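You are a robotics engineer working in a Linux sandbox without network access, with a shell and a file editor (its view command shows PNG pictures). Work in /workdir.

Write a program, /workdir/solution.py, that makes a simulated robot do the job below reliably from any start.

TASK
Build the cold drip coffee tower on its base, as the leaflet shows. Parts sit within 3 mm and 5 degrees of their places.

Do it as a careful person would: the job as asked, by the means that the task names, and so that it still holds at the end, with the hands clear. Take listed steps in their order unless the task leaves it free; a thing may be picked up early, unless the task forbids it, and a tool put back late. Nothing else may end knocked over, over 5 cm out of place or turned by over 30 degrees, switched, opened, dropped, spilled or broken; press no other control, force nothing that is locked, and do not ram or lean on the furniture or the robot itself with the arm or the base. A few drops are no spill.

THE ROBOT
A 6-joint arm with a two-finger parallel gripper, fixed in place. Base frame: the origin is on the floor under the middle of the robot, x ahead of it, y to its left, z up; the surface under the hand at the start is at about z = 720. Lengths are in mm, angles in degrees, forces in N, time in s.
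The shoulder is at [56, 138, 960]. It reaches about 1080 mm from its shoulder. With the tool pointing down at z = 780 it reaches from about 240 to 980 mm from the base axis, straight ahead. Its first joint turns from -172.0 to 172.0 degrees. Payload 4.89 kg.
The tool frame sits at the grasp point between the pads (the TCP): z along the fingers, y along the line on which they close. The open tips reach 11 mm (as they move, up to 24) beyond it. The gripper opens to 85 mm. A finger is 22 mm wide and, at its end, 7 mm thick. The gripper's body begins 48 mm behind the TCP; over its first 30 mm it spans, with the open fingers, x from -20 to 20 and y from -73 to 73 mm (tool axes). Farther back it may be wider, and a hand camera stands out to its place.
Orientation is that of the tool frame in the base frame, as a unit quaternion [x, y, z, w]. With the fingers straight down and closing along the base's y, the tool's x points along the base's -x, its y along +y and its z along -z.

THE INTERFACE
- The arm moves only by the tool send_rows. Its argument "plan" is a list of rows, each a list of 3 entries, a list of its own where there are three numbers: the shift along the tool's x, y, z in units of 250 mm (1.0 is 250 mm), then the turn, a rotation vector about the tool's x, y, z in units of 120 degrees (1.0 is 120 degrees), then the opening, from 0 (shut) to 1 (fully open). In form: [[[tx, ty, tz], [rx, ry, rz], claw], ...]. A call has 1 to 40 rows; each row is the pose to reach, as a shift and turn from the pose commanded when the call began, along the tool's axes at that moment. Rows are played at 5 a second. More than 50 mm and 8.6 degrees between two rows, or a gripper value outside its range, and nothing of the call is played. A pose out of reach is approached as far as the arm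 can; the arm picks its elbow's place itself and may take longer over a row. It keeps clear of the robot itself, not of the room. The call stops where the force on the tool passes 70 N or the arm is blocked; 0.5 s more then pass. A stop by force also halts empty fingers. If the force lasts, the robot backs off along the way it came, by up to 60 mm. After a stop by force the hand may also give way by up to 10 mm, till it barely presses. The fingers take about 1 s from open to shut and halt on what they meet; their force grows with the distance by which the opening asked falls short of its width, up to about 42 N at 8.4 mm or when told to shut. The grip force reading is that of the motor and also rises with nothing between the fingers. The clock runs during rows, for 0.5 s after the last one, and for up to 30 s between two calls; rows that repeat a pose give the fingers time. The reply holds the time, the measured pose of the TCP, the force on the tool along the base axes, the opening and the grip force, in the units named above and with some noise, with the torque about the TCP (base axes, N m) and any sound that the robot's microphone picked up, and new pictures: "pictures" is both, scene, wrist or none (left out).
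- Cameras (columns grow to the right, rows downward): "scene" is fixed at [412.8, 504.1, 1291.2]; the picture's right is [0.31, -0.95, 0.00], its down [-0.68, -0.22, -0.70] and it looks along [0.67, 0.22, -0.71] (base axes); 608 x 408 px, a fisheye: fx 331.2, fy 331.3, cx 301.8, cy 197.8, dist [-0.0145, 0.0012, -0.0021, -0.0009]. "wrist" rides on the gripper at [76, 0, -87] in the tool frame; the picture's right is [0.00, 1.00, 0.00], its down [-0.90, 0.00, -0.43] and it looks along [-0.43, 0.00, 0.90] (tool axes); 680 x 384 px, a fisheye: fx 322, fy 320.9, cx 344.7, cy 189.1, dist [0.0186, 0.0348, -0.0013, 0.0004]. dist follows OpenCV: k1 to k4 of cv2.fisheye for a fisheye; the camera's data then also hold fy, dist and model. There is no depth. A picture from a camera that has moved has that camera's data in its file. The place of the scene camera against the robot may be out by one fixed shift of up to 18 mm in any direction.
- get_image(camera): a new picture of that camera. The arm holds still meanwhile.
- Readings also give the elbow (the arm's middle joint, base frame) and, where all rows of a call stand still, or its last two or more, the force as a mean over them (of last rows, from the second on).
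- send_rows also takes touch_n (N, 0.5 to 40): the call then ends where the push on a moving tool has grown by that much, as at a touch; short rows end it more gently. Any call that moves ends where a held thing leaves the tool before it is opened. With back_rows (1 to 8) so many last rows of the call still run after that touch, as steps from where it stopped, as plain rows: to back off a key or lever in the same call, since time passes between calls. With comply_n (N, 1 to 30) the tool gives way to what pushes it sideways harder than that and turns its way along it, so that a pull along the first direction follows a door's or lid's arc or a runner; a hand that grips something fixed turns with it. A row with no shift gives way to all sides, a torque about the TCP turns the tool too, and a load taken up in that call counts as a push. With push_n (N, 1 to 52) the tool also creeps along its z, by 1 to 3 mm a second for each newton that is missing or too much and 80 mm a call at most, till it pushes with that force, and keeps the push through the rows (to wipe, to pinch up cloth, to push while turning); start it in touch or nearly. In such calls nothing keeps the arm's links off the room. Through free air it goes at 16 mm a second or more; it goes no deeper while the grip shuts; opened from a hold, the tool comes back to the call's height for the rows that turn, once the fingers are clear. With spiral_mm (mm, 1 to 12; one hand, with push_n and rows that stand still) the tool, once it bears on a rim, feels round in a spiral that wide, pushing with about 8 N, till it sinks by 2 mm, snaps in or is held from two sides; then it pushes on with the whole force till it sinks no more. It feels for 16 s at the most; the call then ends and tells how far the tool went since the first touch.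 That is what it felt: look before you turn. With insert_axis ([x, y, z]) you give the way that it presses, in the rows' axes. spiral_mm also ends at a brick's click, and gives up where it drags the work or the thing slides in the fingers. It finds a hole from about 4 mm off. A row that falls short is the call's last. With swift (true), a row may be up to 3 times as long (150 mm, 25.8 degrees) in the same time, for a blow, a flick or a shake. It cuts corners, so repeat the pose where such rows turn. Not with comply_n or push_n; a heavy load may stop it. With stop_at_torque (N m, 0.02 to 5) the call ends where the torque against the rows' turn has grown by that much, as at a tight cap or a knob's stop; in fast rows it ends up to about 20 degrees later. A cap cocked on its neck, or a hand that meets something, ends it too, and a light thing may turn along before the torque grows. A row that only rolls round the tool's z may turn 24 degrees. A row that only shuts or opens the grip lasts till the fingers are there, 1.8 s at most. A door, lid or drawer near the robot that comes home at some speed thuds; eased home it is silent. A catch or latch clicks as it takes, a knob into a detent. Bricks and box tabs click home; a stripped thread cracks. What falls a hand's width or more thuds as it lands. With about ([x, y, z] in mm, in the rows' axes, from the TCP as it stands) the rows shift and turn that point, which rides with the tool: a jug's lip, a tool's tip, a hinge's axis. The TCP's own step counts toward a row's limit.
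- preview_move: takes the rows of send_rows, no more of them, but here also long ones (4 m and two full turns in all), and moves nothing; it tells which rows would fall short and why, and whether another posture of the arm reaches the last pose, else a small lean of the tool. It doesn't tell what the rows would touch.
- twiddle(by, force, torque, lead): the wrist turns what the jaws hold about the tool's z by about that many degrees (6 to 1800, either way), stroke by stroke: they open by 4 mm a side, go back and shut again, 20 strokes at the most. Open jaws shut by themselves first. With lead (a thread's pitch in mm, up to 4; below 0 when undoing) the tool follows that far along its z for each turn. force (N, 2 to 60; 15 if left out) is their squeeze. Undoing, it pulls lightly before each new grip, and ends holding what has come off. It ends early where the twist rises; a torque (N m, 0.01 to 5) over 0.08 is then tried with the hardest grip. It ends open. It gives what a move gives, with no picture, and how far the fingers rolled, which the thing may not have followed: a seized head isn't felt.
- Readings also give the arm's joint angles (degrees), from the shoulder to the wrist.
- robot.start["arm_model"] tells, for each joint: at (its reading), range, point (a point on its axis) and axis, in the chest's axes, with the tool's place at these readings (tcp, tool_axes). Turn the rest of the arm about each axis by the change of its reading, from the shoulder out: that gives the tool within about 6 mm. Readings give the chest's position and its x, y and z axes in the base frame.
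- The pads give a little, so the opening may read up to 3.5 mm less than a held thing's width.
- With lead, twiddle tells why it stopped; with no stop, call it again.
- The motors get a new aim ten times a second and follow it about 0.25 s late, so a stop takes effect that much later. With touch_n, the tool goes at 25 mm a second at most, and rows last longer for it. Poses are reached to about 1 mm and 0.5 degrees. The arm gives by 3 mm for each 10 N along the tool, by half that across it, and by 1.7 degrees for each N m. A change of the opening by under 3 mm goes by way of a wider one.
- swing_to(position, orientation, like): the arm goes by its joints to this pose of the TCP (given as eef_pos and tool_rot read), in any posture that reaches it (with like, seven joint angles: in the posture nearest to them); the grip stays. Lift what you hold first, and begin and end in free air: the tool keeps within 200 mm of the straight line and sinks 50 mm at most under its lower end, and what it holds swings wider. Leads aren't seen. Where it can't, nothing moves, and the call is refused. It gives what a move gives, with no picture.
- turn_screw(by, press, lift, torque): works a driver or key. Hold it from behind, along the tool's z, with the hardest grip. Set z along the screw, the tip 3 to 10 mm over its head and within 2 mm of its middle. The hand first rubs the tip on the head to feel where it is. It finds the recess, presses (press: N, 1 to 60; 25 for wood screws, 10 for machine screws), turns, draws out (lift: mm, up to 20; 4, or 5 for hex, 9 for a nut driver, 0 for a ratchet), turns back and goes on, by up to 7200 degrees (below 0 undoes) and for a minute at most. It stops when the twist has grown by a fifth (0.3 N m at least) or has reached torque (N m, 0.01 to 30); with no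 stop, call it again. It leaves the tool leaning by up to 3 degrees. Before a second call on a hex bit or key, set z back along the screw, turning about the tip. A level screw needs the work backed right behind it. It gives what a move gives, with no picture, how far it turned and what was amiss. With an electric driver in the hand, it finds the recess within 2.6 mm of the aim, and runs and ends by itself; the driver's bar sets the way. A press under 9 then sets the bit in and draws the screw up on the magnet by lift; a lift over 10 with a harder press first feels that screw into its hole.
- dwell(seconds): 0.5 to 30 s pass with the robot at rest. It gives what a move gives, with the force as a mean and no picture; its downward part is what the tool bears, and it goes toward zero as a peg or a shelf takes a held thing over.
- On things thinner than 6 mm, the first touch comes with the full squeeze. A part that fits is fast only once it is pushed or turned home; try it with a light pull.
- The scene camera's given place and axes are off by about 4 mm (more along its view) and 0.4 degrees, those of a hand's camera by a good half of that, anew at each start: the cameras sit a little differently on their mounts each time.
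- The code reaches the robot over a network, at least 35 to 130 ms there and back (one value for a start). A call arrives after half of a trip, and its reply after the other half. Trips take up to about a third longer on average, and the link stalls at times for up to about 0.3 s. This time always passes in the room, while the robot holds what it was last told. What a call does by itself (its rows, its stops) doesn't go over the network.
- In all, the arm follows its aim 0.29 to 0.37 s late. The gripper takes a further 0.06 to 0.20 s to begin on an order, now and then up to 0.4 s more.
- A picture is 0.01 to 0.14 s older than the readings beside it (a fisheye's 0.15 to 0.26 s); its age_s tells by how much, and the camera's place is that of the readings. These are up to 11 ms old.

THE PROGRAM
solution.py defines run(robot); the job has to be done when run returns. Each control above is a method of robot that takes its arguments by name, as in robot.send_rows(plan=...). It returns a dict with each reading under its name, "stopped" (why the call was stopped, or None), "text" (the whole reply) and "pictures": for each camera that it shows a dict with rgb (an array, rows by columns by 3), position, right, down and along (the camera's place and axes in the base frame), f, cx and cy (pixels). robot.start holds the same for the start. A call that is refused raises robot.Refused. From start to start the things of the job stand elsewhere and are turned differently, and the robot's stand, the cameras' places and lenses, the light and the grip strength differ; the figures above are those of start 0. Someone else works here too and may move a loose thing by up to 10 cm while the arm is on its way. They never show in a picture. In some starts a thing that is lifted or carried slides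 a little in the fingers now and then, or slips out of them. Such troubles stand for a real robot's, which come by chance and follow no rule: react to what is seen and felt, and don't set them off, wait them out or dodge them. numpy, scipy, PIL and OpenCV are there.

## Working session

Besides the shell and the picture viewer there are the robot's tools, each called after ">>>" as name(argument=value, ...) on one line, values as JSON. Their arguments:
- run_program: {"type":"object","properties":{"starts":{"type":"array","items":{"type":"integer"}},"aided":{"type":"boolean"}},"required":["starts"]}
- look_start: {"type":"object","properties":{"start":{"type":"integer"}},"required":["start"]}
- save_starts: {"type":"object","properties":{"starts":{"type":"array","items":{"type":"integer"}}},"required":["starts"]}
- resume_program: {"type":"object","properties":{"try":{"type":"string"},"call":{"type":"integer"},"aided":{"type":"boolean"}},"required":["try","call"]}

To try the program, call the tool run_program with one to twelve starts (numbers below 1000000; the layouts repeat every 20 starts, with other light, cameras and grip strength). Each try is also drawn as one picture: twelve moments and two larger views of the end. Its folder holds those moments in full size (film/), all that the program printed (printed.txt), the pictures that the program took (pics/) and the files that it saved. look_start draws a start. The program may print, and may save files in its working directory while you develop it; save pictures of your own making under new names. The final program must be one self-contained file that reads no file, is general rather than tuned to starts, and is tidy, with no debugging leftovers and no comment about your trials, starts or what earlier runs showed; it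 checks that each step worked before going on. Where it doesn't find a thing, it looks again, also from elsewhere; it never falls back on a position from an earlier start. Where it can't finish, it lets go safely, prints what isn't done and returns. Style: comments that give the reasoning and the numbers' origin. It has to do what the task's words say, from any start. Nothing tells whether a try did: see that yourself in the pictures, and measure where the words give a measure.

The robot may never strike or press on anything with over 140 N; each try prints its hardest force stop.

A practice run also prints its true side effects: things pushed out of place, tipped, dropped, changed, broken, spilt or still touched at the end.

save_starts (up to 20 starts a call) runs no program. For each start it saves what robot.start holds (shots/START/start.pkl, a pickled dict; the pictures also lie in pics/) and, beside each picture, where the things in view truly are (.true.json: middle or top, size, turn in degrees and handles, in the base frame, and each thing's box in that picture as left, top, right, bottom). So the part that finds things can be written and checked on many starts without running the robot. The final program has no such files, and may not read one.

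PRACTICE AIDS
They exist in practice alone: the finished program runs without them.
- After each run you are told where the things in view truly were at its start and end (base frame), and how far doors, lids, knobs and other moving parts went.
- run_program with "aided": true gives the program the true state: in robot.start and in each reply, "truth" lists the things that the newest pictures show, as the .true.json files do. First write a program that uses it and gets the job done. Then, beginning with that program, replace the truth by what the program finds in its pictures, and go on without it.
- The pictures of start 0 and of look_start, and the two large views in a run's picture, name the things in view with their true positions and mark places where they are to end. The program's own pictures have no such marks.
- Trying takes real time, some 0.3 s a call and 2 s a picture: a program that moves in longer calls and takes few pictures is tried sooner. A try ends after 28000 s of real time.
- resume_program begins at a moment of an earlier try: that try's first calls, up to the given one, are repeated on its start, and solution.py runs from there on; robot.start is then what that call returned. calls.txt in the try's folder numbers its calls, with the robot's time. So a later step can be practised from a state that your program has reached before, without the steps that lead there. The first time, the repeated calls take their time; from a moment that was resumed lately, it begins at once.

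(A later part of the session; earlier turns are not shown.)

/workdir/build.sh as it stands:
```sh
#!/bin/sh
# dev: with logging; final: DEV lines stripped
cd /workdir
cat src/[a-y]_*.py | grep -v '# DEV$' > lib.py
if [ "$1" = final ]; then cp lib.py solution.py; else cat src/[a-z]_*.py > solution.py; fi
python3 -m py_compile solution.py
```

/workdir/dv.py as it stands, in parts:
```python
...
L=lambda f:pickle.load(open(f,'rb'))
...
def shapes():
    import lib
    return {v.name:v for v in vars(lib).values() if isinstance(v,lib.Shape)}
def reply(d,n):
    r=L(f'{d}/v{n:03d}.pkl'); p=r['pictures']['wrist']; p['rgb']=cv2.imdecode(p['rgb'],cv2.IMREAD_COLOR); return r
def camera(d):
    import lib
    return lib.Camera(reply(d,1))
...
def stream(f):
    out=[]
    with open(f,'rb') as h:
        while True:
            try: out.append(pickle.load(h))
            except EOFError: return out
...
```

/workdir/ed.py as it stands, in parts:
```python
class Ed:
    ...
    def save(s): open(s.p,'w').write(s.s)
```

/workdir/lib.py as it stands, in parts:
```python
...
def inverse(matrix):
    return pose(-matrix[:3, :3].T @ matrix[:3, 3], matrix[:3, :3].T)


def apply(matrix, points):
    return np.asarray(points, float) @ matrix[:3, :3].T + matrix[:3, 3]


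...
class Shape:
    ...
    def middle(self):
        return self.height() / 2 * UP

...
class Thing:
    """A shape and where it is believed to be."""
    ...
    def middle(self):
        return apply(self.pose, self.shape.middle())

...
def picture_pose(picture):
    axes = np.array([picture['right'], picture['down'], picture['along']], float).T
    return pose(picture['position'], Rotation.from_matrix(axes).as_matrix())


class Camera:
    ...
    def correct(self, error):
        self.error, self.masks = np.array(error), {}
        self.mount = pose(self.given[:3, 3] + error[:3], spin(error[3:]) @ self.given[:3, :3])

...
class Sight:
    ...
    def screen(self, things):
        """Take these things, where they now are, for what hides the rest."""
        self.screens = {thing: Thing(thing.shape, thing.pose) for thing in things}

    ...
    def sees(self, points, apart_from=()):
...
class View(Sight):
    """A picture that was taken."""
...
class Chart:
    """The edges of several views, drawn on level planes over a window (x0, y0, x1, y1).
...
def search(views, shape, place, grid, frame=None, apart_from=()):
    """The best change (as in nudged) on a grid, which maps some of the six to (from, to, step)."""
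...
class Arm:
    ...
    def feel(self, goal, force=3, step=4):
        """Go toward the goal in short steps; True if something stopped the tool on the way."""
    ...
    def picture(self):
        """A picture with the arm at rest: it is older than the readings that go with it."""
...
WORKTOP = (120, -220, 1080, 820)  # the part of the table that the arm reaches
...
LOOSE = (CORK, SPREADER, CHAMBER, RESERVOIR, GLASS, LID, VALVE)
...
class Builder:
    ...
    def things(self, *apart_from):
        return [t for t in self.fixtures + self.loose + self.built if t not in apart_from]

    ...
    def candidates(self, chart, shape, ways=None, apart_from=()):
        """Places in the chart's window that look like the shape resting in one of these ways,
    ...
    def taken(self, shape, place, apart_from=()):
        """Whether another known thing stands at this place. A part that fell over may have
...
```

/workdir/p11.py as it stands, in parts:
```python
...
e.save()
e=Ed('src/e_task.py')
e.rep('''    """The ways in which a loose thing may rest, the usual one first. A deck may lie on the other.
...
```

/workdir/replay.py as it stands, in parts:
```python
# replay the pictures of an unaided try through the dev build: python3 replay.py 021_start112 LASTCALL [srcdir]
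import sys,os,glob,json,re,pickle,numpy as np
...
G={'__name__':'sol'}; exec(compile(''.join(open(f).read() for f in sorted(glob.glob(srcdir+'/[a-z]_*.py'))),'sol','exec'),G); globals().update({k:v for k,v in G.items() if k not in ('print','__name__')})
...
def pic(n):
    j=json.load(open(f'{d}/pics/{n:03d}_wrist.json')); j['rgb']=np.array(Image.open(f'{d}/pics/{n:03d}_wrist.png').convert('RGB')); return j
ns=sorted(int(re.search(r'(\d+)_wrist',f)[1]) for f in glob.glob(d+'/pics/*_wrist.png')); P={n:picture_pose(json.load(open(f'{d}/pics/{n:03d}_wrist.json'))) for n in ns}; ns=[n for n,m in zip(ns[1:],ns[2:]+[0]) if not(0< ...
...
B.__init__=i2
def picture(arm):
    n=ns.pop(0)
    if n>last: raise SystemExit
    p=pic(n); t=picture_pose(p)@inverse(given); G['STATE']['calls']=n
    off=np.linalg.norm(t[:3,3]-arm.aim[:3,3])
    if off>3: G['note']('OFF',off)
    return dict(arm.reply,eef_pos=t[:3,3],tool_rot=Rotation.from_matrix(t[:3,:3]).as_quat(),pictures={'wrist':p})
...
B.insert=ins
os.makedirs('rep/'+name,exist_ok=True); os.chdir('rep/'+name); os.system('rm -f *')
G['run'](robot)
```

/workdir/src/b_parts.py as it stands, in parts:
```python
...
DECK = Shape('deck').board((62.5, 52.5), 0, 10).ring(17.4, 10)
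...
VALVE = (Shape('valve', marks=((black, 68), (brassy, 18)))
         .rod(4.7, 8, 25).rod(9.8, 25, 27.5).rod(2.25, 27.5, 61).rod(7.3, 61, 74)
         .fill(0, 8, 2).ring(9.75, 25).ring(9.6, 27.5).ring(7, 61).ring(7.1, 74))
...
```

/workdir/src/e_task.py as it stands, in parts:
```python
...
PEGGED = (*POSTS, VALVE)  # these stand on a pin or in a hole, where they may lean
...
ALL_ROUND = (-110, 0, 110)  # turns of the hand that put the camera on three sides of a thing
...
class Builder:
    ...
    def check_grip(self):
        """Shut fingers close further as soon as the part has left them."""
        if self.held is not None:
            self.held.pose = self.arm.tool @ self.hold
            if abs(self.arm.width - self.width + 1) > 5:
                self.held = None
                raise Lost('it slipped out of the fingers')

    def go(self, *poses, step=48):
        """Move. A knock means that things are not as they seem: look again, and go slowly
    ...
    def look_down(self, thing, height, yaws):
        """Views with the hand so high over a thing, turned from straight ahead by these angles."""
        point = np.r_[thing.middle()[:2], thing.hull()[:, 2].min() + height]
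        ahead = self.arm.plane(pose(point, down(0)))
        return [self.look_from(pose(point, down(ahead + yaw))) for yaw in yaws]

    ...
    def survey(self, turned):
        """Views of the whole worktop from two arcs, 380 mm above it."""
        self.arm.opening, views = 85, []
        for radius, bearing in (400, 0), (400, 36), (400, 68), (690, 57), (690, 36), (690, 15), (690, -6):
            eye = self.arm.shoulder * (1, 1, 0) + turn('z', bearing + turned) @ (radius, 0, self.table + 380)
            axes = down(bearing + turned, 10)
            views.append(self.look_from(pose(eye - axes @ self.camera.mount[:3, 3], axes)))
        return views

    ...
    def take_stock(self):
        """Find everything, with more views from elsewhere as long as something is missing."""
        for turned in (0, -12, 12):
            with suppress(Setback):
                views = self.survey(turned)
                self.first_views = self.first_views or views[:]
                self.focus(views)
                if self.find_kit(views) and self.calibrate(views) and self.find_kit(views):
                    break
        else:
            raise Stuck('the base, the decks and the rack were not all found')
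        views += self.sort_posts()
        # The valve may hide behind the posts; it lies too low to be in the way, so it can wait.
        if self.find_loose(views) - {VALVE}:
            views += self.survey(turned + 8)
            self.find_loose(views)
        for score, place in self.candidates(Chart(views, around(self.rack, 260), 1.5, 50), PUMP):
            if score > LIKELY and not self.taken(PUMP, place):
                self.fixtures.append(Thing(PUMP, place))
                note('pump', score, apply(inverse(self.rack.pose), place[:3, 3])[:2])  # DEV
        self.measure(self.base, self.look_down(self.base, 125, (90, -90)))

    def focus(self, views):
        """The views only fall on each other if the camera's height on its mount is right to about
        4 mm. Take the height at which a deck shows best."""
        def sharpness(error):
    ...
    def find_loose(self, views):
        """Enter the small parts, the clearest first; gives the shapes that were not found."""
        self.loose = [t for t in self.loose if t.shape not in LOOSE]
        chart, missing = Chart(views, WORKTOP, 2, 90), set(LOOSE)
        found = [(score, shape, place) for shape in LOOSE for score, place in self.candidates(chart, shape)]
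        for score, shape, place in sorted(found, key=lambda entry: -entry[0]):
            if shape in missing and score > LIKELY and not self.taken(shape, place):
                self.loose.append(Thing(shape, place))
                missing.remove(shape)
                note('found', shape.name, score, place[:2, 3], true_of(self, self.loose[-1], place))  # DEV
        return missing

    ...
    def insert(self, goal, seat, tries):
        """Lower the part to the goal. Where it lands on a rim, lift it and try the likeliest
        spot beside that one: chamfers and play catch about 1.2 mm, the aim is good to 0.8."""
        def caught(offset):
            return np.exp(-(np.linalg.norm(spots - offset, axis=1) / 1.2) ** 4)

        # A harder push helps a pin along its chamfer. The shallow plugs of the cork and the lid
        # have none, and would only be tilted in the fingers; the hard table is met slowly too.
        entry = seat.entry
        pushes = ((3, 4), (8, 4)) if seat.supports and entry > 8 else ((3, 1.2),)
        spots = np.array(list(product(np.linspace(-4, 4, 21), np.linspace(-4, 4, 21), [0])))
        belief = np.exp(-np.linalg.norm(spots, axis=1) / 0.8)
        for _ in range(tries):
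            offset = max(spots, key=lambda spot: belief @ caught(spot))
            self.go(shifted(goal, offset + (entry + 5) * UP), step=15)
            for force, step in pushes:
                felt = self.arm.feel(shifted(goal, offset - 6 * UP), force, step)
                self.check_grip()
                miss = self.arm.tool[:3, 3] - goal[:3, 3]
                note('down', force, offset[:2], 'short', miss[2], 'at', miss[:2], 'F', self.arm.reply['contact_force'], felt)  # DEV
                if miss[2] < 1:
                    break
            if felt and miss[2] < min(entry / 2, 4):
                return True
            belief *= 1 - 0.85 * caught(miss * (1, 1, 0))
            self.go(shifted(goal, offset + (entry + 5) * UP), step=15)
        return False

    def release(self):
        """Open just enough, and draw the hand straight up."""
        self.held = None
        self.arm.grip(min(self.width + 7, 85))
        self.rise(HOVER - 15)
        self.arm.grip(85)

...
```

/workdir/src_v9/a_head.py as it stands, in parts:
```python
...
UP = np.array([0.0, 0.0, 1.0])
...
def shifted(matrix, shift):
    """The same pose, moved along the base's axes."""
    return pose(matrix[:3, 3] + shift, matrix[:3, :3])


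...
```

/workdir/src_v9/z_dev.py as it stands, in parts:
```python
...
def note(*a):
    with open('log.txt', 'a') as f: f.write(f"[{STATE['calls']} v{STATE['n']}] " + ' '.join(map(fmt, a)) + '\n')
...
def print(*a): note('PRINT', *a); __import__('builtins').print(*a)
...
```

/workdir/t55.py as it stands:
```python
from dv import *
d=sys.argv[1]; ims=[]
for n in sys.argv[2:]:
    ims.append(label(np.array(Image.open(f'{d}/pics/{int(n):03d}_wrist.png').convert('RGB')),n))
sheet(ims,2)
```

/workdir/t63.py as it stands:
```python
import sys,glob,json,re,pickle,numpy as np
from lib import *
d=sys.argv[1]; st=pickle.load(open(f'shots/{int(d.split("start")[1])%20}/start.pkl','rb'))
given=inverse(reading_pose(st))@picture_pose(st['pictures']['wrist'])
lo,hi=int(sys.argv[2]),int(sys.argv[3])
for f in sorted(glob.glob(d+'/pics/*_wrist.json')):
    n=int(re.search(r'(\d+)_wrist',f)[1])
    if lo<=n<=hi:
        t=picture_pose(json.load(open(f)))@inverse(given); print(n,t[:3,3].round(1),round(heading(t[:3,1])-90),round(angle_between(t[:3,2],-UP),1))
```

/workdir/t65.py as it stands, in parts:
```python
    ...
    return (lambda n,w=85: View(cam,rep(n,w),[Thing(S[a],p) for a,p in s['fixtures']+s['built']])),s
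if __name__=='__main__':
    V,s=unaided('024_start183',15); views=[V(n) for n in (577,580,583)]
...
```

```bash
cd /workdir && cat src/c_vision.py | sed -n 1,400p
```

```text
# ---------------------------------------------------------------- the wrist camera

def tip_reach(width):
    """How far the fingertips stand beyond the TCP (measured by touching the table)."""
    return np.interp(width, [0, 10, 25, 40, 55, 70, 85], [23.8, 24.2, 23.8, 22.5, 19.8, 16.1, 11.1])


def reading_pose(reply):
    return pose(reply['eef_pos'], Rotation.from_quat(reply['tool_rot']).as_matrix())


def picture_pose(picture):
    axes = np.array([picture['right'], picture['down'], picture['along']], float).T
    return pose(picture['position'], Rotation.from_matrix(axes).as_matrix())


class Camera:
    """The wrist camera's lens, and its mount on the tool: as given, and as calibrated."""

    def __init__(self, start):
        picture = start['pictures']['wrist']
        self.focal = np.array([picture['f'], picture['fy']])
        self.centre = np.array([picture['cx'], picture['cy']])
        self.dist, self.size = picture['dist'], picture['rgb'].shape[:2]
        self.given = inverse(reading_pose(start)) @ picture_pose(picture)
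        self.correct(np.zeros(6))

    def correct(self, error):
        self.error, self.masks = np.array(error), {}
        self.mount = pose(self.given[:3, 3] + error[:3], spin(error[3:]) @ self.given[:3, :3])

    def project(self, points, eye):
        """Pixels of points for the camera at the pose eye (OpenCV's fisheye model)."""
        q = (points - eye[:3, 3]) @ eye[:3, :3]
        side = np.hypot(q[..., 0], q[..., 1]) + 1e-9
        theta = np.minimum(np.arctan2(side, q[..., 2]), 1.4)  # far outside the picture already
        bent = theta * (1 + theta ** 2 * np.polyval(self.dist[::-1], theta ** 2))
        return q[..., :2] * (bent / side)[..., None] * self.focal + self.centre

    def blank(self, mask, corners, eye):
        """Zero a mask where a convex solid with these corners shows, and 3 pixels round it."""
        between = (corners[:, None] + corners[None]).reshape(-1, 3) / 2  # the lens bends edges
        hull = cv2.convexHull(np.round(self.project(between, eye)).astype(np.int32))
        cv2.fillConvexPoly(mask, hull, 0)
        cv2.polylines(mask, [hull], True, 0, 7)

    def mask(self, width):
        """1 where the picture shows the room, 0 at its border, dark corners and the fingers."""
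        width = round(width)
        if width not in self.masks:
            mask = np.zeros(self.size, np.float32)
            cv2.circle(mask, tuple(self.centre.astype(int).tolist()), int(1.12 * self.focal[0]), 1, -1)
            mask[:5] = mask[-5:] = mask[:, :5] = mask[:, -5:] = 0
            tip, pad = tip_reach(width), width / 2
            finger = [(11, pad, tip - 2), (11, pad + 7, tip - 2), (11, pad + 12, tip - 11),
                      (11, pad + 12, tip - 45), (11, pad, tip - 45)]
            knuckle = [(14, pad, tip - 39), (14, pad + 33, tip - 43), (18, 5, -68), (18, 76, -68)]
            for side, section in product((1, -1), (finger, knuckle)):
                self.blank(mask, np.array([(x * s, y * side, z) for x, y, z in section for s in (1, -1)]), self.mount)
            self.masks[width] = mask
        return self.masks[width]


class Sight:
    """What the camera can see from a pose of the tool, past the fingers and the known things."""

    def __init__(self, camera, tool, width, things):
        self.camera, self.tool, self.free = camera, tool, camera.mask(width)
        self.screen(things)

    def screen(self, things):
        """Take these things, where they now are, for what hides the rest."""
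        self.screens = {thing: Thing(thing.shape, thing.pose) for thing in things}

    @property
    def eye(self):
        return self.tool @ self.camera.mount

    def project(self, points):
        return self.camera.project(points, self.eye)

    def sees(self, points, apart_from=()):
        if len(points) == 0:
            return np.zeros(0, bool)
        free = sample(self.free, self.project(points)[None])[0] > 0.99
        for thing, screen in self.screens.items():
            if thing not in apart_from and free.any():
                free[free] = ~screen.hides(self.eye[:3, 3], points[free])
        return free

    def edges(self, shape, place, apart_from=()):
        """Edge points (own frame) of a shape at this place that should show, and the edges'
        normals in the picture."""
        points, tangents = shape.edges(apply(inverse(place), self.eye[:3, 3]))
        showing = self.sees(apply(place, points), apart_from)
        points, tangents = points[showing], tangents[showing]
        along = unit(self.project(apply(place, points + 0.1 * tangents)) - self.project(apply(place, points)))
        return points, along[:, ::-1] * (1, -1)


class View(Sight):
    """A picture that was taken."""

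    def __init__(self, camera, reply, things=()):
        picture = reply['pictures']['wrist']
        # The picture's axes carry one digit more than the tool's quaternion.
        tool = pose(reply['eef_pos'], picture_pose(picture)[:3, :3] @ camera.given[:3, :3].T)
        super().__init__(camera, tool, reply['width'], [t for t in things if not t.shape.clear])
        self.image = cv2.GaussianBlur(picture['rgb'].astype(np.float32), (0, 0), 0.7)
        directions = edge_directions(self.image, EDGE)
        self.directions = np.dstack([directions.real, directions.imag]).astype(np.float32)

    def keep_news(self, earlier, things, table):
        """Ignore these things, and all that an earlier view from about here showed just so."""
        points = self.eye[:3, 3] * (1, 1, 0) + [(250, 0, table), (-125, 215, table), (-125, -215, table)]
        warp = cv2.getAffineTransform(*(view.project(points).astype(np.float32) for view in (earlier, self)))
        old, slack = cv2.warpAffine(earlier.image, warp, self.camera.size[::-1]), np.ones((5, 5))
        old *= np.median((self.image + 1) / (old + 1), (0, 1))  # the exposure follows the scene
        changed = np.maximum(self.image - cv2.dilate(old, slack), cv2.erode(old, slack) - self.image).max(2) > 6 * EDGE
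        self.free = self.free * cv2.dilate(changed.astype(np.float32), np.ones((21, 21)))
        for thing in things:
            for corners in np.split(thing.hull(), len(thing.shape.solids)):
                self.camera.blank(self.free, corners, self.eye)


def sample(layer, pixels):
    pixels = pixels.astype(np.float32)
    return cv2.remap(layer, pixels[..., 0], pixels[..., 1], cv2.INTER_LINEAR)


# ---------------------------------------------------------------- finding shapes

EDGE = 2.5  # grey levels per pixel that count as half an edge; grain and wood stay below it


def edge_directions(image, half_edge):
    """Each pixel's edge as strength * exp(2i * direction); the strength saturates at 1."""
    gx, gy = (cv2.Sobel(image, -1, a, 1 - a, scale=1 / 8) for a in (1, 0))
    xx, yy, xy = (gx * gx).mean(2), (gy * gy).mean(2), (gx * gy).mean(2)
    return (xx - yy + 2j * xy) / (xx + yy + half_edge ** 2)


class Chart:
    """The edges of several views, drawn on level planes over a window (x0, y0, x1, y1).
    Edges that truly lie at a plane's height fall on each other there; all others scatter."""

    def __init__(self, views, window, step, rim):
        self.views, self.window, self.step, self.spectra, self.shares = views, window, step, {}, {}
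        sizes = [cv2.getOptimalDFTSize(int((window[k + 2] - window[k] + 2 * rim) / step)) for k in (0, 1)]
        self.xs, self.ys = (window[k] - rim + step * np.arange(sizes[k]) for k in (0, 1))

    def drawn(self, z):
        """For each view: its picture on the plane, the cells' weights, and its pixels per cell."""
        # The mapping is smooth, so every fourth cell is projected and the rest filled in.
        coarse = np.stack(np.meshgrid(self.xs[::4], self.ys[::4], z), -1)[:, :, 0]
        cells = np.meshgrid(*(np.arange(len(v), dtype=np.float32) / 4 for v in (self.xs, self.ys)))
        for view in self.views:
            distance = np.linalg.norm(coarse - view.eye[:3, 3], axis=-1, keepdims=True)
            layers = np.dstack([view.project(coarse), view.camera.focal[0] / distance]).astype(np.float32)
            layers = cv2.remap(layers, *cells, cv2.INTER_LINEAR, borderMode=cv2.BORDER_REPLICATE)
            pixels, per_mm = layers[..., :2], layers[..., 2]
            weight = cv2.erode(sample(view.free, pixels), np.ones((3, 3))) * np.minimum(per_mm, 1) ** 2
            yield sample(view.image, pixels), weight, per_mm * self.step

    def blend(self, z, feature):
        """The views' weighted mean of a feature; one distant view alone is weak evidence."""
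        total, seen = 0, 0.4
        for image, weight, scale in self.drawn(z):
            total, seen = total + weight * feature(image, scale), seen + weight
        return total / seen

    def spectrum(self, z):
        if z not in self.spectra:
            edges = self.blend(z, lambda image, scale: edge_directions(image, EDGE * np.minimum(scale, 1.5)))
            self.spectra[z] = fft2(edges)
        return self.spectra[z]

    def share(self, colour, z):
        """How much of a colour the views show on the plane nearest to this height."""
        z = 2 * round(z / 2)
        if (colour, z) not in self.shares:
            self.shares[colour, z] = self.blend(z, lambda image, _: colour(image))
        return self.shares[colour, z]

    def marked(self, shape, place):
        """How well (at most 1) the colours agree with the marks of a shape at this place."""
        marks = [(colour, *apply(place, z * UP)) for colour, z in shape.marks]
        return np.prod([self.share(colour, z)[np.abs(self.ys - y).argmin(), np.abs(self.xs - x).argmin()]
                        for colour, x, y, z in marks])

    def matches(self, shape, rest, yaws, count):
        """The best places, 25 mm apart or more, for a shape that rests in the pose `rest`
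        but for a level shift and a turn by one of the yaws."""
        points, tangents = shape.edges(apply(inverse(rest), rest[:3, 3] + 5000 * UP))
        points, tangents = apply(rest, points), tangents @ rest[:3, :3].T
        level = np.abs(tangents[:, 2]) < 0.7
        points, tangents = points[level], tangents[level]
        heights = np.round(points[:, 2] / 3) * 3  # near heights share a plane
        marks = [(apply(rest, z * UP), colour) for colour, z in shape.marks]
        size = len(self.ys), len(self.xs)
        best, best_yaw = np.full(size, -1, np.float32), np.zeros(size)
        for yaw in yaws:
            cells = (points @ turn('z', yaw).T)[:, :2] / self.step
            phase = -np.exp(2j * np.radians(heading(tangents.T) + yaw))
            total = 0
            for z in np.unique(heights):
                kernel, here = np.zeros(size, np.complex64), heights == z
                for corner in ((0, 0), (0, 1), (1, 0), (1, 1)):
                    cell = np.floor(cells[here]).astype(int) + corner
                    np.add.at(kernel, (cell[:, 1], cell[:, 0]), (1 - np.abs(cells[here] - cell)).prod(1) * phase[here])
                total = total + self.spectrum(z) * np.conj(fft2(kernel))
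            score = ifft2(total).real
            for at, colour in marks:
                cell = np.round((turn('z', yaw) @ at)[1::-1] / self.step).astype(int)
                score *= np.roll(self.share(colour, at[2]), -cell, (0, 1))
            best_yaw[score > best] = yaw
            best = np.maximum(best, score)
        x, y = np.meshgrid(self.xs, self.ys)
        best[(x < self.window[0]) | (y < self.window[1]) | (x > self.window[2]) | (y > self.window[3])] = 0
        places = []
        while len(places) < count and best.max() > 0:
            k = np.unravel_index(best.argmax(), size)
            places.append(pose((x[k], y[k], 0), turn('z', best_yaw[k])) @ rest)
            best[np.hypot(x - x[k], y - y[k]) < 25] = 0
        return places


def nudged(place, change, frame):
    """A pose after a shift and a turn (six numbers) along and about the axes of a frame."""
    return frame @ pose(change[:3], spin(change[3:])) @ inverse(frame) @ place


def edge_pixels(view, pixels, normals, reach):
    """Follow each normal to the nearest clear edge within reach (pixels).
    Gives the offsets along the normals, and which of them found one."""
    steps = np.arange(-reach - 1, reach + 1.01, 0.25)
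    profile = sample(view.image, pixels[:, None] + steps[:, None] * normals[:, None])
    slope = np.sqrt(((profile[:, 4:] - profile[:, :-4]) ** 2).mean(2))
    before, here, after, steps = slope[:, :-4], slope[:, 2:-2], slope[:, 4:], steps[4:-4]
    peak = (here >= slope[:, 1:-3]) & (here >= slope[:, 3:-1]) & (here > EDGE)
    merit = peak * here / (here + 4 * EDGE) * np.exp(-0.5 * (steps / reach) ** 2)
    pick = np.arange(len(pixels)), merit.argmax(1)
    bend = np.minimum(before[pick] - 2 * here[pick] + after[pick], -1e-3)
    return steps[pick[1]] + 0.25 * np.clip((before[pick] - after[pick]) / bend, -1, 1), peak[pick]


def sightings(views, shape, place, reach, apart_from):
    """For each view: the edge points that were found, their pixels and normals."""
    found = []
    for view in views:
        points, normals = view.edges(shape, place, apart_from)
        if len(points):
            pixels = view.project(apply(place, points))
            offsets, clear = edge_pixels(view, pixels, normals, reach)
            found.append((view, points[clear], (pixels + offsets[:, None] * normals)[clear], normals[clear]))
    return found


def misfit(found, place):
    """How far, in pixels, the found edges lie from those of the shape at this place."""
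    return np.concatenate([np.zeros(0)] + [((view.project(apply(place, points)) - pixels) * normals).sum(1)
                                           for view, points, pixels, normals in found])


def settle(misfits, x, reach, worth):
    """Gauss-Newton steps on x, which counts in units of its prior spread; outliers fade out.
    Neighbouring points share their errors, so all weigh as `worth` points good to 0.3 pixels."""
    for _ in range(3):
        error = misfits(x)
        slopes = np.array([misfits(x + d) - error for d in 1e-3 * np.eye(len(x))]) / 1e-3
        weighted = slopes * worth / max(len(error), worth) / 0.3 ** 2 / (1 + (error / (0.3 * reach)) ** 2)
        x = x - np.linalg.solve(weighted @ slopes.T + np.eye(len(x)), weighted @ error + x)
    return x


def refine(views, shape, place, spread, frame=None, start=None, apart_from=()):
    """Pull a pose onto the edges, beginning at the change `start` (as in nudged). spread says
    how far the pose may be out, along and about the axes of the frame, by default its own."""
    frame = place if frame is None else frame
    free = np.flatnonzero(spread)
    scale = np.diag(spread)[free]

    def fitted(x):
        # Light and background shift an outline by some 0.2 mm in or out; that is no sign of depth.
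        swell = 1 + x[-1] * 0.2 / shape.girth()
        return nudged(place, x[:-1] @ scale, frame) @ np.diag([swell, swell, 1, 1])

    x = np.append(np.zeros(len(free)) if start is None else start[free] / np.take(spread, free), 0)
    for reach in (3, 2, 1.5):
        found = sightings(views, shape, nudged(place, x[:-1] @ scale, frame), reach, apart_from)
        x = settle(lambda x: misfit(found, fitted(x)), x, reach, 40)
    return nudged(place, x[:-1] @ scale, frame)


def agreement(views, shape, place, apart_from=(), moves=None, expected=0):
    """How well (at most 1) the pictures' edges follow the shape's at this place; with moves
    (base frame), after each of these instead, and with some slack for a coarse grid.
    If fewer points than expected show, the missing ones count as not found."""
    places = place[None] if moves is None else moves @ place
    total, count = np.zeros(len(places)), 0
    for view in views:
        points, normals = view.edges(shape, place, apart_from)
        if len(points):
            pixels = view.project(points @ places[:, :3, :3].transpose(0, 2, 1) + places[:, None, :3, 3])
            field = view.directions if moves is None else cv2.GaussianBlur(view.directions, (0, 0), 1.2)
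            seen, wanted = sample(field, pixels), (normals[:, 0] + 1j * normals[:, 1]) ** 2
            total += seen[..., 0] @ wanted.real + seen[..., 1] @ wanted.imag
            count += len(points)
    total /= max(count, expected) + 10  # a few points in sight prove little
    return total[0] if moves is None else total


def search(views, shape, place, grid, frame=None, apart_from=()):
    """The best change (as in nudged) on a grid, which maps some of the six to (from, to, step)."""
    frame = place if frame is None else frame
    axes = [np.arange(grid[k][0], grid[k][1] + 1e-6, grid[k][2]) if k in grid else [0] for k in range(6)]
    changes = np.stack(np.meshgrid(*axes, indexing='ij'), -1).reshape(-1, 6)
    moves = np.tile(np.eye(4), (len(changes), 1, 1))
    moves[:, :3, :3], moves[:, :3, 3] = spin(changes[:, 3:]), changes[:, :3]
    return changes[agreement(views, shape, place, apart_from, frame @ moves @ inverse(frame)).argmax()]


def follow(views, thing, place, frame, small, large, grid):
    """Fit a thing that is most likely within the small spread of this place, but may have
    been shifted by the large one. Gives the agreement and the pose."""
    start = search(views, thing.shape, place, grid, frame, [thing])
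    fits = [refine(views, thing.shape, place, small, frame, None, [thing]),
            refine(views, thing.shape, place, large, frame, start, [thing])]
    # A shift must not win merely by hiding the edges that fit worst.
    expected = sum(len(view.edges(thing.shape, fits[0], [thing])[0]) for view in views)
    kept, moved = (agreement(views, thing.shape, fit, [thing], None, expected) for fit in fits)
    note_follow(views, thing, place, frame, fits, kept, moved)  # DEV
    return (moved, fits[1]) if moved > kept + 0.08 else (kept, fits[0])


def calibrate(camera, views, things):
    """Correct the camera's mount so that level things of known height agree in all the views."""
    def places(x):
        camera.correct(x[:6] * (3, 3, 4, 0.3, 0.3, 0.3))  # the mount's spread, as specified
        return [t.pose @ pose((5 * dx, 5 * dy, 0), turn('z', 3 * yaw))
                for t, (dx, dy, yaw) in zip(things, x[6:].reshape(-1, 3))]

    def alone(view, thing):
        grid = {0: (-15, 15, 1), 1: (-15, 15, 1), 2: (-9, 9, 3)}
        start = search([view], thing.shape, thing.pose, grid, None, [thing])
        place = refine([view], thing.shape, thing.pose, (5, 5, 4, 0, 0, 1), None, start, [thing])
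        return sightings([view], thing.shape, place, 2, [thing])

    # At first two views may disagree by 12 mm, so each finds the edges by a fit of its own.
    x = np.zeros(6 + 3 * len(things))
    camera.correct(x[:6])
    found = [[entry for view in views for entry in alone(view, thing)] for thing in things]
    for reach in (40, 15, 6, 3, 2, 1.5):
        if reach <= 3:
            found = [sightings(views, t.shape, place, reach, [t]) for t, place in zip(things, places(x))]
        x = settle(lambda x: np.concatenate([*map(misfit, found, places(x))]), x, reach, 400)
    for thing, place in zip(things, places(x)):
        thing.pose = place
```

```bash
cd /workdir && python3 t63.py runs/028_start228 0 95 | paste - - ; python3 t55.py runs/028_start228 $(python3 t63.py runs/028_start228 1 9 | cut -d' ' -f1 | head -2) 78 80
```

```text
0 [ 184.5  459.7 1043.4] 0 0.0	3 [ 519.9   -1.3 1003. ] 0 9.9
7 [ 432.3  269.3 1003. ] 36 9.9	11 [ 235.3  425.2 1002.4] 68 10.1
14 [ 472.6  627.  1001.6] 57 10.1	18 [ 667.1  437.9 1001. ] 36 10.0
22 [ 785.5  192.9 1003.6] 15 9.8	25 [ 806.8  -80.3 1003.7] -6 10.0
30 [513.6 452.5 881.3] -87 0.3	33 [515.1 451.1 800.8] -87 0.2
37 [516.6 451.1 801.4] 33 0.1	40 [515.1 450.6 881.3] 33 0.3
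44 [517.1 453.6 882.1] -207 0.1	47 [516.6 453.5 802. ] -207 0.1
56 [304.3 469.8 895.6] -212 0.2	60 [304.5 469.2 895.6] 48 0.3
64 [302.1 468.  894.7] -52 0.3	70 [422.5 310.9 845.2] -246 0.2
75 [420.6 308.7 844.8] -66 0.2	78 [315.2 143.7 882.7] -105 7.9
80 [317.9 140.3 815.2] -105 7.9	89 [363.9 407.6 858.8] 30 7.9
92 [424.7 309.6 830.8] 30 5.7	
```

View /workdir/v/a.png

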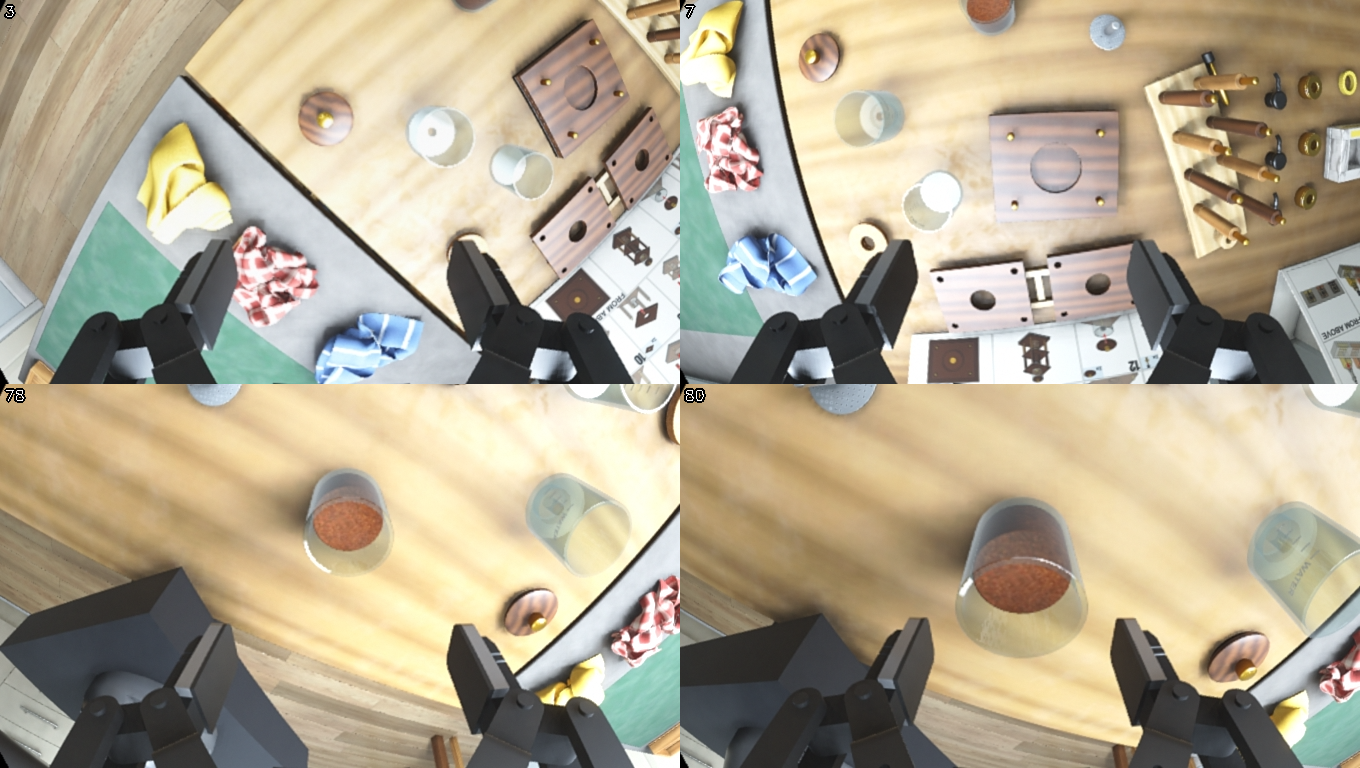

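```bash
cd /workdir && python3 - <<'E'
s=open('replay.py').read()
s=s.replace("os.makedirs('rep/'+name","""def dump(b,views):
    out=dict(table=b.table,error=b.camera.error,start=G['STATE']['start'],things=[(t.shape.name,t.pose) for t in b.things()],ns=USED,given=given)
    pickle.dump(out,open(f'/workdir/stock/{name}.pkl','wb')); raise SystemExit
B.find_loose=dump
os.makedirs('stock',exist_ok=True)
os.makedirs('rep/'+name""").replace("    n=ns.pop(0)\n","    n=ns.pop(0); USED.append(n)\n").replace("def picture(arm):","USED=[]\ndef picture(arm):")
open('stock.py','w').write(s)
E
cat > t70.py <<'E'
from dv import *
from lib import *
import json,lib
def load(name):
    s=L(f'stock/{name}.pkl'); d='runs/'+name; S=shapes()
    def rep(n):
        j=json.load(open(f'{d}/pics/{n:03d}_wrist.json')); j['rgb']=np.array(Image.open(f'{d}/pics/{n:03d}_wrist.png').convert('RGB')); t=picture_pose(j)@inverse(s['given'])
        return dict(s['start'],eef_pos=t[:3,3],tool_rot=Rotation.from_matrix(t[:3,:3]).as_quat(),width=85,pictures={'wrist':j})
    class R: start=rep(0)
    b=Builder(R); b.camera.correct(s['error']); b.table=s['table']; b.fixtures=[Thing(S[a],p) for a,p in s['things']]
    b.rails=b.fixtures[2]; b.rack=b.fixtures[1]
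    views=[View(b.camera,rep(n),b.things()) for n in s['ns']]
    return b,views
if __name__=='__main__':
  for name in sys.argv[1:]:
    b,views=load(name); chart=Chart(views,WORKTOP,2,90); out=[]
    for shape in LOOSE:
        c=[(s,p) for s,p in b.candidates(chart,shape) if not b.taken(shape,p)][:2]
        out.append(shape.name[-5:]+' '+'/'.join(f'{s*100:.0f}:{sum(v.sees(apply(p,shape.middle())[None])[0] for v in views)}' for s,p in c))
    print(name[-3:],' | '.join(out),flush=True)
E
time (ls runs | grep -E '^028_' | xargs -P2 -I{} sh -c 'OMP_NUM_THREADS=1 python3 stock.py {} 200 >/dev/null 2>&1; OMP_NUM_THREADS=1 python3 t70.py {}')
```

```text
225  ring 79:2/61:6 | eader 76:7/38:2 | amber 55:7/34:3 | rvoir 65:2/34:6 | glass 70:7/44:2 | lid 73:6/48:2 | valve 54:10/10:7
224  ring 80:6/57:5 | eader 85:8/34:1 | amber 59:3/38:4 | rvoir 71:4/44:5 | glass 63:7/57:0 | lid 68:5/45:6 | valve 36:6/14:2
226  ring 72:5/53:6 | eader 84:7/31:4 | amber 59:3/30:11 | rvoir 65:11/37:5 | glass 66:10/32:11 | lid 64:6/50:4 | valve 24:15/11:5
227  ring 75:8/53:6 | eader 76:5/39:1 | amber 58:4/39:3 | rvoir 69:3/33:7 | glass 67:5/45:3 | lid 70:2/45:8 | valve 53:4/13:9
228  ring 76:6/53:3 | eader 68:5/25:4 | amber 68:1/31:3 | rvoir 68:3/58:0 | glass 67:7/61:0 | lid 71:2/47:6 | valve 11:5/5:4
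229  ring 74:6/62:8 | eader 79:8/30:3 | amber 60:4/36:7 | rvoir 68:6/41:5 | glass 63:2/37:6 | lid 67:8/54:5 | valve 15:2/11:4
230  ring 76:3/56:7 | eader 75:8/28:2 | amber 56:5/29:2 | rvoir 69:2/38:2 | glass 70:10/38:2 | lid 68:5/51:3 | valve 28:10/11:2
231  ring 74:4/62:8 | eader 79:10/37:1 | amber 53:7/32:3 | rvoir 68:3/31:4 | glass 67:5/37:3 | lid 67:8/44:4 | valve 12:8/10:5
232  ring 79:4/58:6 | eader 79:7/39:2 | amber 53:7/29:4 | rvoir 64:11/48:4 | glass 64:8/37:3 | lid 63:6/46:4 | valve 52:12/12:6
233  ring 75:2/58:6 | eader 76:7/45:1 | amber 55:7/36:6 | rvoir 68:6/41:2 | glass 64:2/34:7 | lid 67:6/45:2 | valve 49:11/17:4
234  ring 72:3/52:3 | eader 69:6/30:2 | amber 51:6/37:3 | rvoir 65:3/38:2 | glass 63:4/38:5 | lid 61:3/58:2 | valve 47:8/9:4
235  ring 74:5/61:4 | eader 78:11/33:4 | amber 55:5/37:1 | rvoir 65:5/29:5 | glass 65:5/36:5 | lid 66:4/45:5 | valve 20:4/10:6
real	7m18.611s
user	13m48.709s
sys	0m27.393s
```

```bash
cd /workdir && cat > t71.py <<'E'
import glob,re,numpy as np,collections
R=collections.defaultdict(list)
num=lambda s:np.array([float(x) for x in s.split()])
for f in sorted(glob.glob('runs/0[12]*/log.txt')):
    last=None
    for l in open(f):
        m=re.search(r'down \d+ \[(.*?)\] short \S+ at \[(.*?)\]',l)
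        if m: last=num(m[2])
        m=re.search(r'inspect (.*?) (0\.\d+) \[(.*?)\]',l)
        if m and last is not None:
            d=num(m[3])
            if len(d)==6 and np.hypot(*d[:2])<3.5: R[m[1]].append(np.r_[last,d[:2]])
            last=None
for k,v in R.items():
    v=np.array(v); a,b=v[:,:2],v[:,2:]; n=lambda x:np.hypot(*x.T)
    print(f'{k:15s} n{len(v):3d} miss rms {np.sqrt((n(a)**2).mean()):.2f} max {n(a).max():.1f} | seen rms {np.sqrt((n(b)**2).mean()):.2f} max {n(b).max():.1f} mean {b.mean(0).round(2)} | rest {np.sqrt((n(b-a)**2).mean()):.2f} slope {(a*b).sum()/(a*a).sum():.2f}')
E
python3 t71.py; cat > t72.py <<'E'
from dv import *
from lib import *
M=stream('runs/025_start129/moves.pkl')+stream('runs/025_start126/moves.pkl')
for i,(k,r) in enumerate(M):
    if 'touch_n' in k and r['stopped'] and r['width']<70 and k['plan'][0][2]==0:
        print('--')
        for k2,r2 in M[i-2:i+3]: print(len(k2['plan']),k2.get('touch_n'),np.round(np.array(k2['plan'][-1][0])*250,1),r2['eef_pos'],r2['width'])
E
python3 t72.py | head -40
```

```text
catch glass     n 55 miss rms 1.02 max 1.9 | seen rms 1.00 max 2.5 mean [ 0.14 -0.08] | rest 0.47 slope 0.88
cork ring       n 51 miss rms 0.73 max 1.8 | seen rms 0.77 max 1.7 mean [ 0.18 -0.06] | rest 0.52 slope 0.80
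pale post       n185 miss rms 0.74 max 2.4 | seen rms 0.46 max 1.3 mean [-0.01  0.02] | rest 0.70 slope 0.24
deck            n 78 miss rms 0.93 max 2.8 | seen rms 0.68 max 1.3 mean [ 0.02 -0.13] | rest 0.59 slope 0.57
coffee chamber  n 44 miss rms 0.93 max 2.1 | seen rms 0.78 max 1.5 mean [ 0.06 -0.15] | rest 0.52 slope 0.70
drip spreader   n 43 miss rms 0.80 max 1.6 | seen rms 0.97 max 1.8 mean [ 0.09 -0.25] | rest 0.53 slope 1.02
dark post       n154 miss rms 0.88 max 3.2 | seen rms 0.73 max 1.7 mean [-0.25 -0.1 ] | rest 0.79 slope 0.45
reservoir       n 31 miss rms 0.78 max 1.9 | seen rms 0.69 max 1.1 mean [ 0.08 -0.09] | rest 0.35 slope 0.79
valve           n 29 miss rms 0.77 max 1.5 | seen rms 0.62 max 1.1 mean [-0.31 -0.12] | rest 0.69 slope 0.42
lid             n 32 miss rms 0.74 max 1.4 | seen rms 0.66 max 1.1 mean [-0.06 -0.18] | rest 0.46 slope 0.70
--
1 None [0. 0. 0.] [577.0, 293.7, 833.9] 57.1
2 None [-0.4  0.1 17.1] [576.9, 294.6, 817.0] 57.1
9 3 [-0.3 -0.1 32.1] [577.1, 294.1, 791.6] 57.1
2 None [0. 0. 0.] [577.1, 294.1, 791.6] 64.2
6 None [  0.2  -0.2 -90. ] [577.4, 294.1, 881.7] 64.2
--
1 None [0. 0. 0.] [166.4, 348.2, 784.5] 58.3
2 None [-16.    1.3   5.6] [164.0, 348.6, 766.5] 58.3
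21 3 [-23.2   0.2   7.8] [163.6, 349.9, 748.4] 58.3
2 None [0. 0. 0.] [163.6, 350.0, 748.4] 65.7
6 None [ 84.6  -0.  -30.8] [163.7, 349.8, 838.6] 65.7
--
1 None [0. 0. 0.] [267.8, 248.8, 785.3] 64.0
2 None [-16.6  -0.4   6.5] [270.2, 247.3, 767.0] 64.0
22 3 [-23.8   0.8   8.3] [267.8, 249.6, 747.5] 64.0
2 None [0. 0. 0.] [267.8, 249.6, 747.5] 71.5
6 None [ 84.6   0.  -30.8] [268.6, 247.0, 838.5] 71.5
--
1 None [0. 0. 0.] [269.6, 240.5, 790.7] 62.9
2 None [ 9.3 -0.2 13.5] [269.3, 241.4, 775.2] 62.9
22 3 [13.8 -0.5 21.2] [269.4, 240.4, 755.1] 62.9
2 None [0. 0. 0.] [269.4, 240.4, 755.1] 71.1
6 None [-50.2   0.1 -74.7] [268.7, 239.6, 845.2] 71.1
--
1 None [0. 0. 0.] [165.3, 355.2, 781.6] 57.8
2 None [-16.1   0.1   5.8] [165.1, 355.2, 764.6] 57.8
21 3 [-23.4   0.1   8.8] [165.3, 355.8, 746.4] 57.8
2 None [0. 0. 0.] [165.4, 355.8, 746.4] 66.1
6 None [ 84.2   0.1 -31.9] [165.6, 353.7, 836.3] 66.1
--
1 None [0. 0. 0.] [577.2, 295.5, 847.0] 58.9
2 None [ 0.1 -0.6 17.4] [578.0, 293.8, 829.2] 58.9
15 3 [ 0.2  0.4 17.6] [577.5, 294.7, 818.5] 58.9
2 None [0. 0. 0.] [577.5, 294.7, 818.5] 66.2
6 None [ -0.8  -0.4 -90. ] [577.5, 294.7, 909.6] 66.2
--
1 None [0. 0. 0.] [442.2, 224.4, 840.7] 55.9
2 None [ 0.1 -0.9 17.4] [442.1, 222.4, 822.5] 55.9
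8 3 [-0.3 -0.1 31.9] [441.7, 222.9, 797.9] 55.9
```

```bash
cd /workdir && cat > p12.py <<'E'
from ed import Ed
e=Ed('src/e_task.py')
e.rep('''        """Views of the whole worktop from two arcs, 380 mm above it."""
        self.arm.opening, views = 85, []
        for radius, bearing in (400, 0), (400, 36), (400, 68), (690, 57), (690, 36), (690, 15), (690, -6):
''','''        """Views of the whole worktop from two arcs, 380 mm above it. A repeated survey is turned
        by some degrees, and also takes in the table's edge next to the robot."""
        self.arm.opening, views, near = 85, [], 340 if turned else 400
        for radius, bearing in (near, 0), (near, 36), (near, 68), (690, 57), (690, 36), (690, 15), (690, -6):
''')
e.rep('''            views += self.survey(turned + 8)
            self.find_loose(views)
''','''            views += self.survey(turned + 8)
            self.find_loose(views)
        # From one side alone a narrow, tall vessel passes for a wide, low one behind it.
        count = len(views)
        for part in [t for t in self.loose if t.shape in LOOSE]:
            if sum(view.sees(part.middle()[None], [part])[0] for view in views) < 3:
                with suppress(Setback):
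                    views += self.look_down(part, 200, ALL_ROUND)
        if len(views) > count:
            self.find_loose(views)
''')
e.rep('''        self.loose = [t for t in self.loose if t.shape not in LOOSE]
''','''        self.loose = [t for t in self.loose if t.shape not in LOOSE]
        for view in views:
            view.screen(self.things())
''')
e.rep('''            if felt and miss[2] < min(entry / 2, 4):
                return True
''','''            if felt and miss[2] < min(entry / 2, 4):
                if seat.supports and self.held.shape not in (DECK, *PEGGED):
                    self.centre(shifted(goal, offset + miss[2] * UP))
                return True
''')
e.rep('''    def release(self):
''','''    def centre(self, goal):
        """Each move lands up to 1 mm off at random, and a part with play stays where it lands.
        So ease it up and down in its seat, asking a little less each time, till it is near the goal."""
        for allowed in (0.5, 0.6, 0.8, 1):
            if np.hypot(*(self.arm.tool - goal)[:2, 3]) < allowed:
                break
            self.go(shifted(goal, 2.5 * UP))  # the shallowest seat is 6 mm deep
            felt = self.arm.feel(shifted(goal, -3 * UP), step=1.2)  # DEV
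            note('centre', (self.arm.tool - goal)[:3, 3], self.arm.reply['contact_force'], felt); self.check_grip(); continue  # DEV
            self.arm.feel(shifted(goal, -3 * UP), step=1.2)
            self.check_grip()

    def release(self):
''')
e.save()
E
python3 p12.py && ./build.sh && cat fake2.py | head -30; sed -n 1,80p src/a_head.py
```

```text
# offline: plan the recovery of randomly lying parts in saved states
from lib import *
from dv import *
import lib,os
class R:
    def __init__(s,st): s.start=st; s.p=reading_pose(st); s.n=0; s.w=85
    def preview_move(s,plan): assert len(plan)<=40; return dict(text='every row is in reach')
    def send_rows(s,plan,**k):
        prev=np.eye(4); assert len(plan)<=40
        for t,r,c in plan:
            m=pose(np.array(t)*250,spin(np.array(r)*120)); dd=inverse(prev)@m; prev=m
            assert np.linalg.norm(dd[:3,3])<50 and np.linalg.norm(rotvec(dd))<8.6,(dd,)
        s.p=s.p@m; s.n+=len(plan)+2.5; s.w=c*85 if c>0 else s.gw
        return dict(stopped=None,eef_pos=s.p[:3,3],tool_rot=Rotation.from_matrix(s.p[:3,:3]).as_quat(),width=s.w)
S=shapes(); ORDER=[GLASS,CORK]+4*[PALE_POST]+[DECK,CHAMBER,SPREADER]+4*[DARK_POST]+[DECK,RESERVOIR,VALVE,LID]
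def make(d,k):
    st=L(f'shots/{int(d.split("start")[1])%20}/start.pkl'); r=R(st); b=Builder(r); s=L(f'{d}/state{k:02d}.pkl')
    for n in ('fixtures','loose','built'): setattr(b,n,[Thing(S[a],p) for a,p in s[n]])
    b.base,b.socket,b.rack,b.rails=b.built[0],*b.fixtures[:3]; b.table=s['table']
    b.look=lambda:None; b.spot=lambda *a,**k:True; b.measure=lambda *a,**k:True; b.check_hold=lambda:None
    def ins(goal,seat,tries): b.go(shifted(goal,(seat.entry+5)*UP)); b.go(goal); return True
    b.insert=ins; ap=b.approach; b.out=[]
    def c(part,seat):
        o=ap(part,seat); r.gw=o.width-1.5; yaw=heading(o.tool[:3,1])-90
        b.out.append(f'p{round(rotvec(down(yaw).T@o.tool[:3,:3])[1])} gap{o.room:.0f}'); return o
    b.approach=c
    return b
if __name__=='__main__':
  rng=np.random.default_rng(int(sys.argv[1])); dirs=sorted(glob.glob('runs/01[34]_*')); steps=eval(sys.argv[3])
  for i in range(int(sys.argv[2])):
"""Build the cold drip tower, in the leaflet's order, with the wrist camera and touch.

Lengths are in mm and angles in degrees. A pose is a 4x4 matrix in the base frame.
A part's own frame has its origin in the middle of its foot and z up its axis.
"""
from collections import namedtuple
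from contextlib import suppress
from itertools import dropwhile, islice, product

import cv2
import numpy as np
from scipy.fft import fft2, ifft2
from scipy.spatial.transform import Rotation

UP = np.array([0.0, 0.0, 1.0])


# ---------------------------------------------------------------- poses

def turn(axis, degrees):
    """Rotation matrix about 'x', 'y' or 'z'."""
    return Rotation.from_euler(axis, degrees, degrees=True).as_matrix()


def spin(vector):
    """Rotation matrix of a rotation vector."""
    return Rotation.from_rotvec(vector, degrees=True).as_matrix()


def rotvec(matrix):
    return Rotation.from_matrix(matrix[:3, :3]).as_rotvec(degrees=True)


def pose(position=(0, 0, 0), rotation=np.eye(3)):
    matrix = np.eye(4)
    matrix[:3, :3], matrix[:3, 3] = rotation, position
    return matrix


def inverse(matrix):
    return pose(-matrix[:3, :3].T @ matrix[:3, 3], matrix[:3, :3].T)


def apply(matrix, points):
    return np.asarray(points, float) @ matrix[:3, :3].T + matrix[:3, 3]


def shifted(matrix, shift):
    """The same pose, moved along the base's axes."""
    return pose(matrix[:3, 3] + shift, matrix[:3, :3])


def unit(vector):
    return vector / (np.linalg.norm(vector, axis=-1, keepdims=True) + 1e-9)


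def heading(vector):
    return np.degrees(np.arctan2(vector[1], vector[0]))


def angle_between(a, b):
    return np.degrees(np.arccos(np.clip(unit(a) @ unit(b), -1, 1)))


def wrap(degrees, period=360):
    return (degrees + period / 2) % period - period / 2


def apart(a, b):
    """Distance between two poses, seen from above."""
    return np.linalg.norm(a[:2, 3] - b[:2, 3])


def down(yaw, pitch=0):
    """Tool axes with the fingers down. The camera looks toward yaw; a pitch below 0
    leans the fingers that way too."""
    return turn('z', yaw) @ np.diag([-1.0, 1.0, -1.0]) @ turn('y', pitch)
```

```bash
cd /workdir && cat > p13.py <<'E'
from ed import Ed
e=Ed('src/e_task.py')
e.rep('''        for part in [t for t in self.loose if t.shape in LOOSE]:
''','''        for part in [t for t in self.loose if t.shape in LOOSE and t.shape is not VALVE]:
''')
e.save()
E
python3 p13.py && ./build.sh
```

```text
(no output)
```

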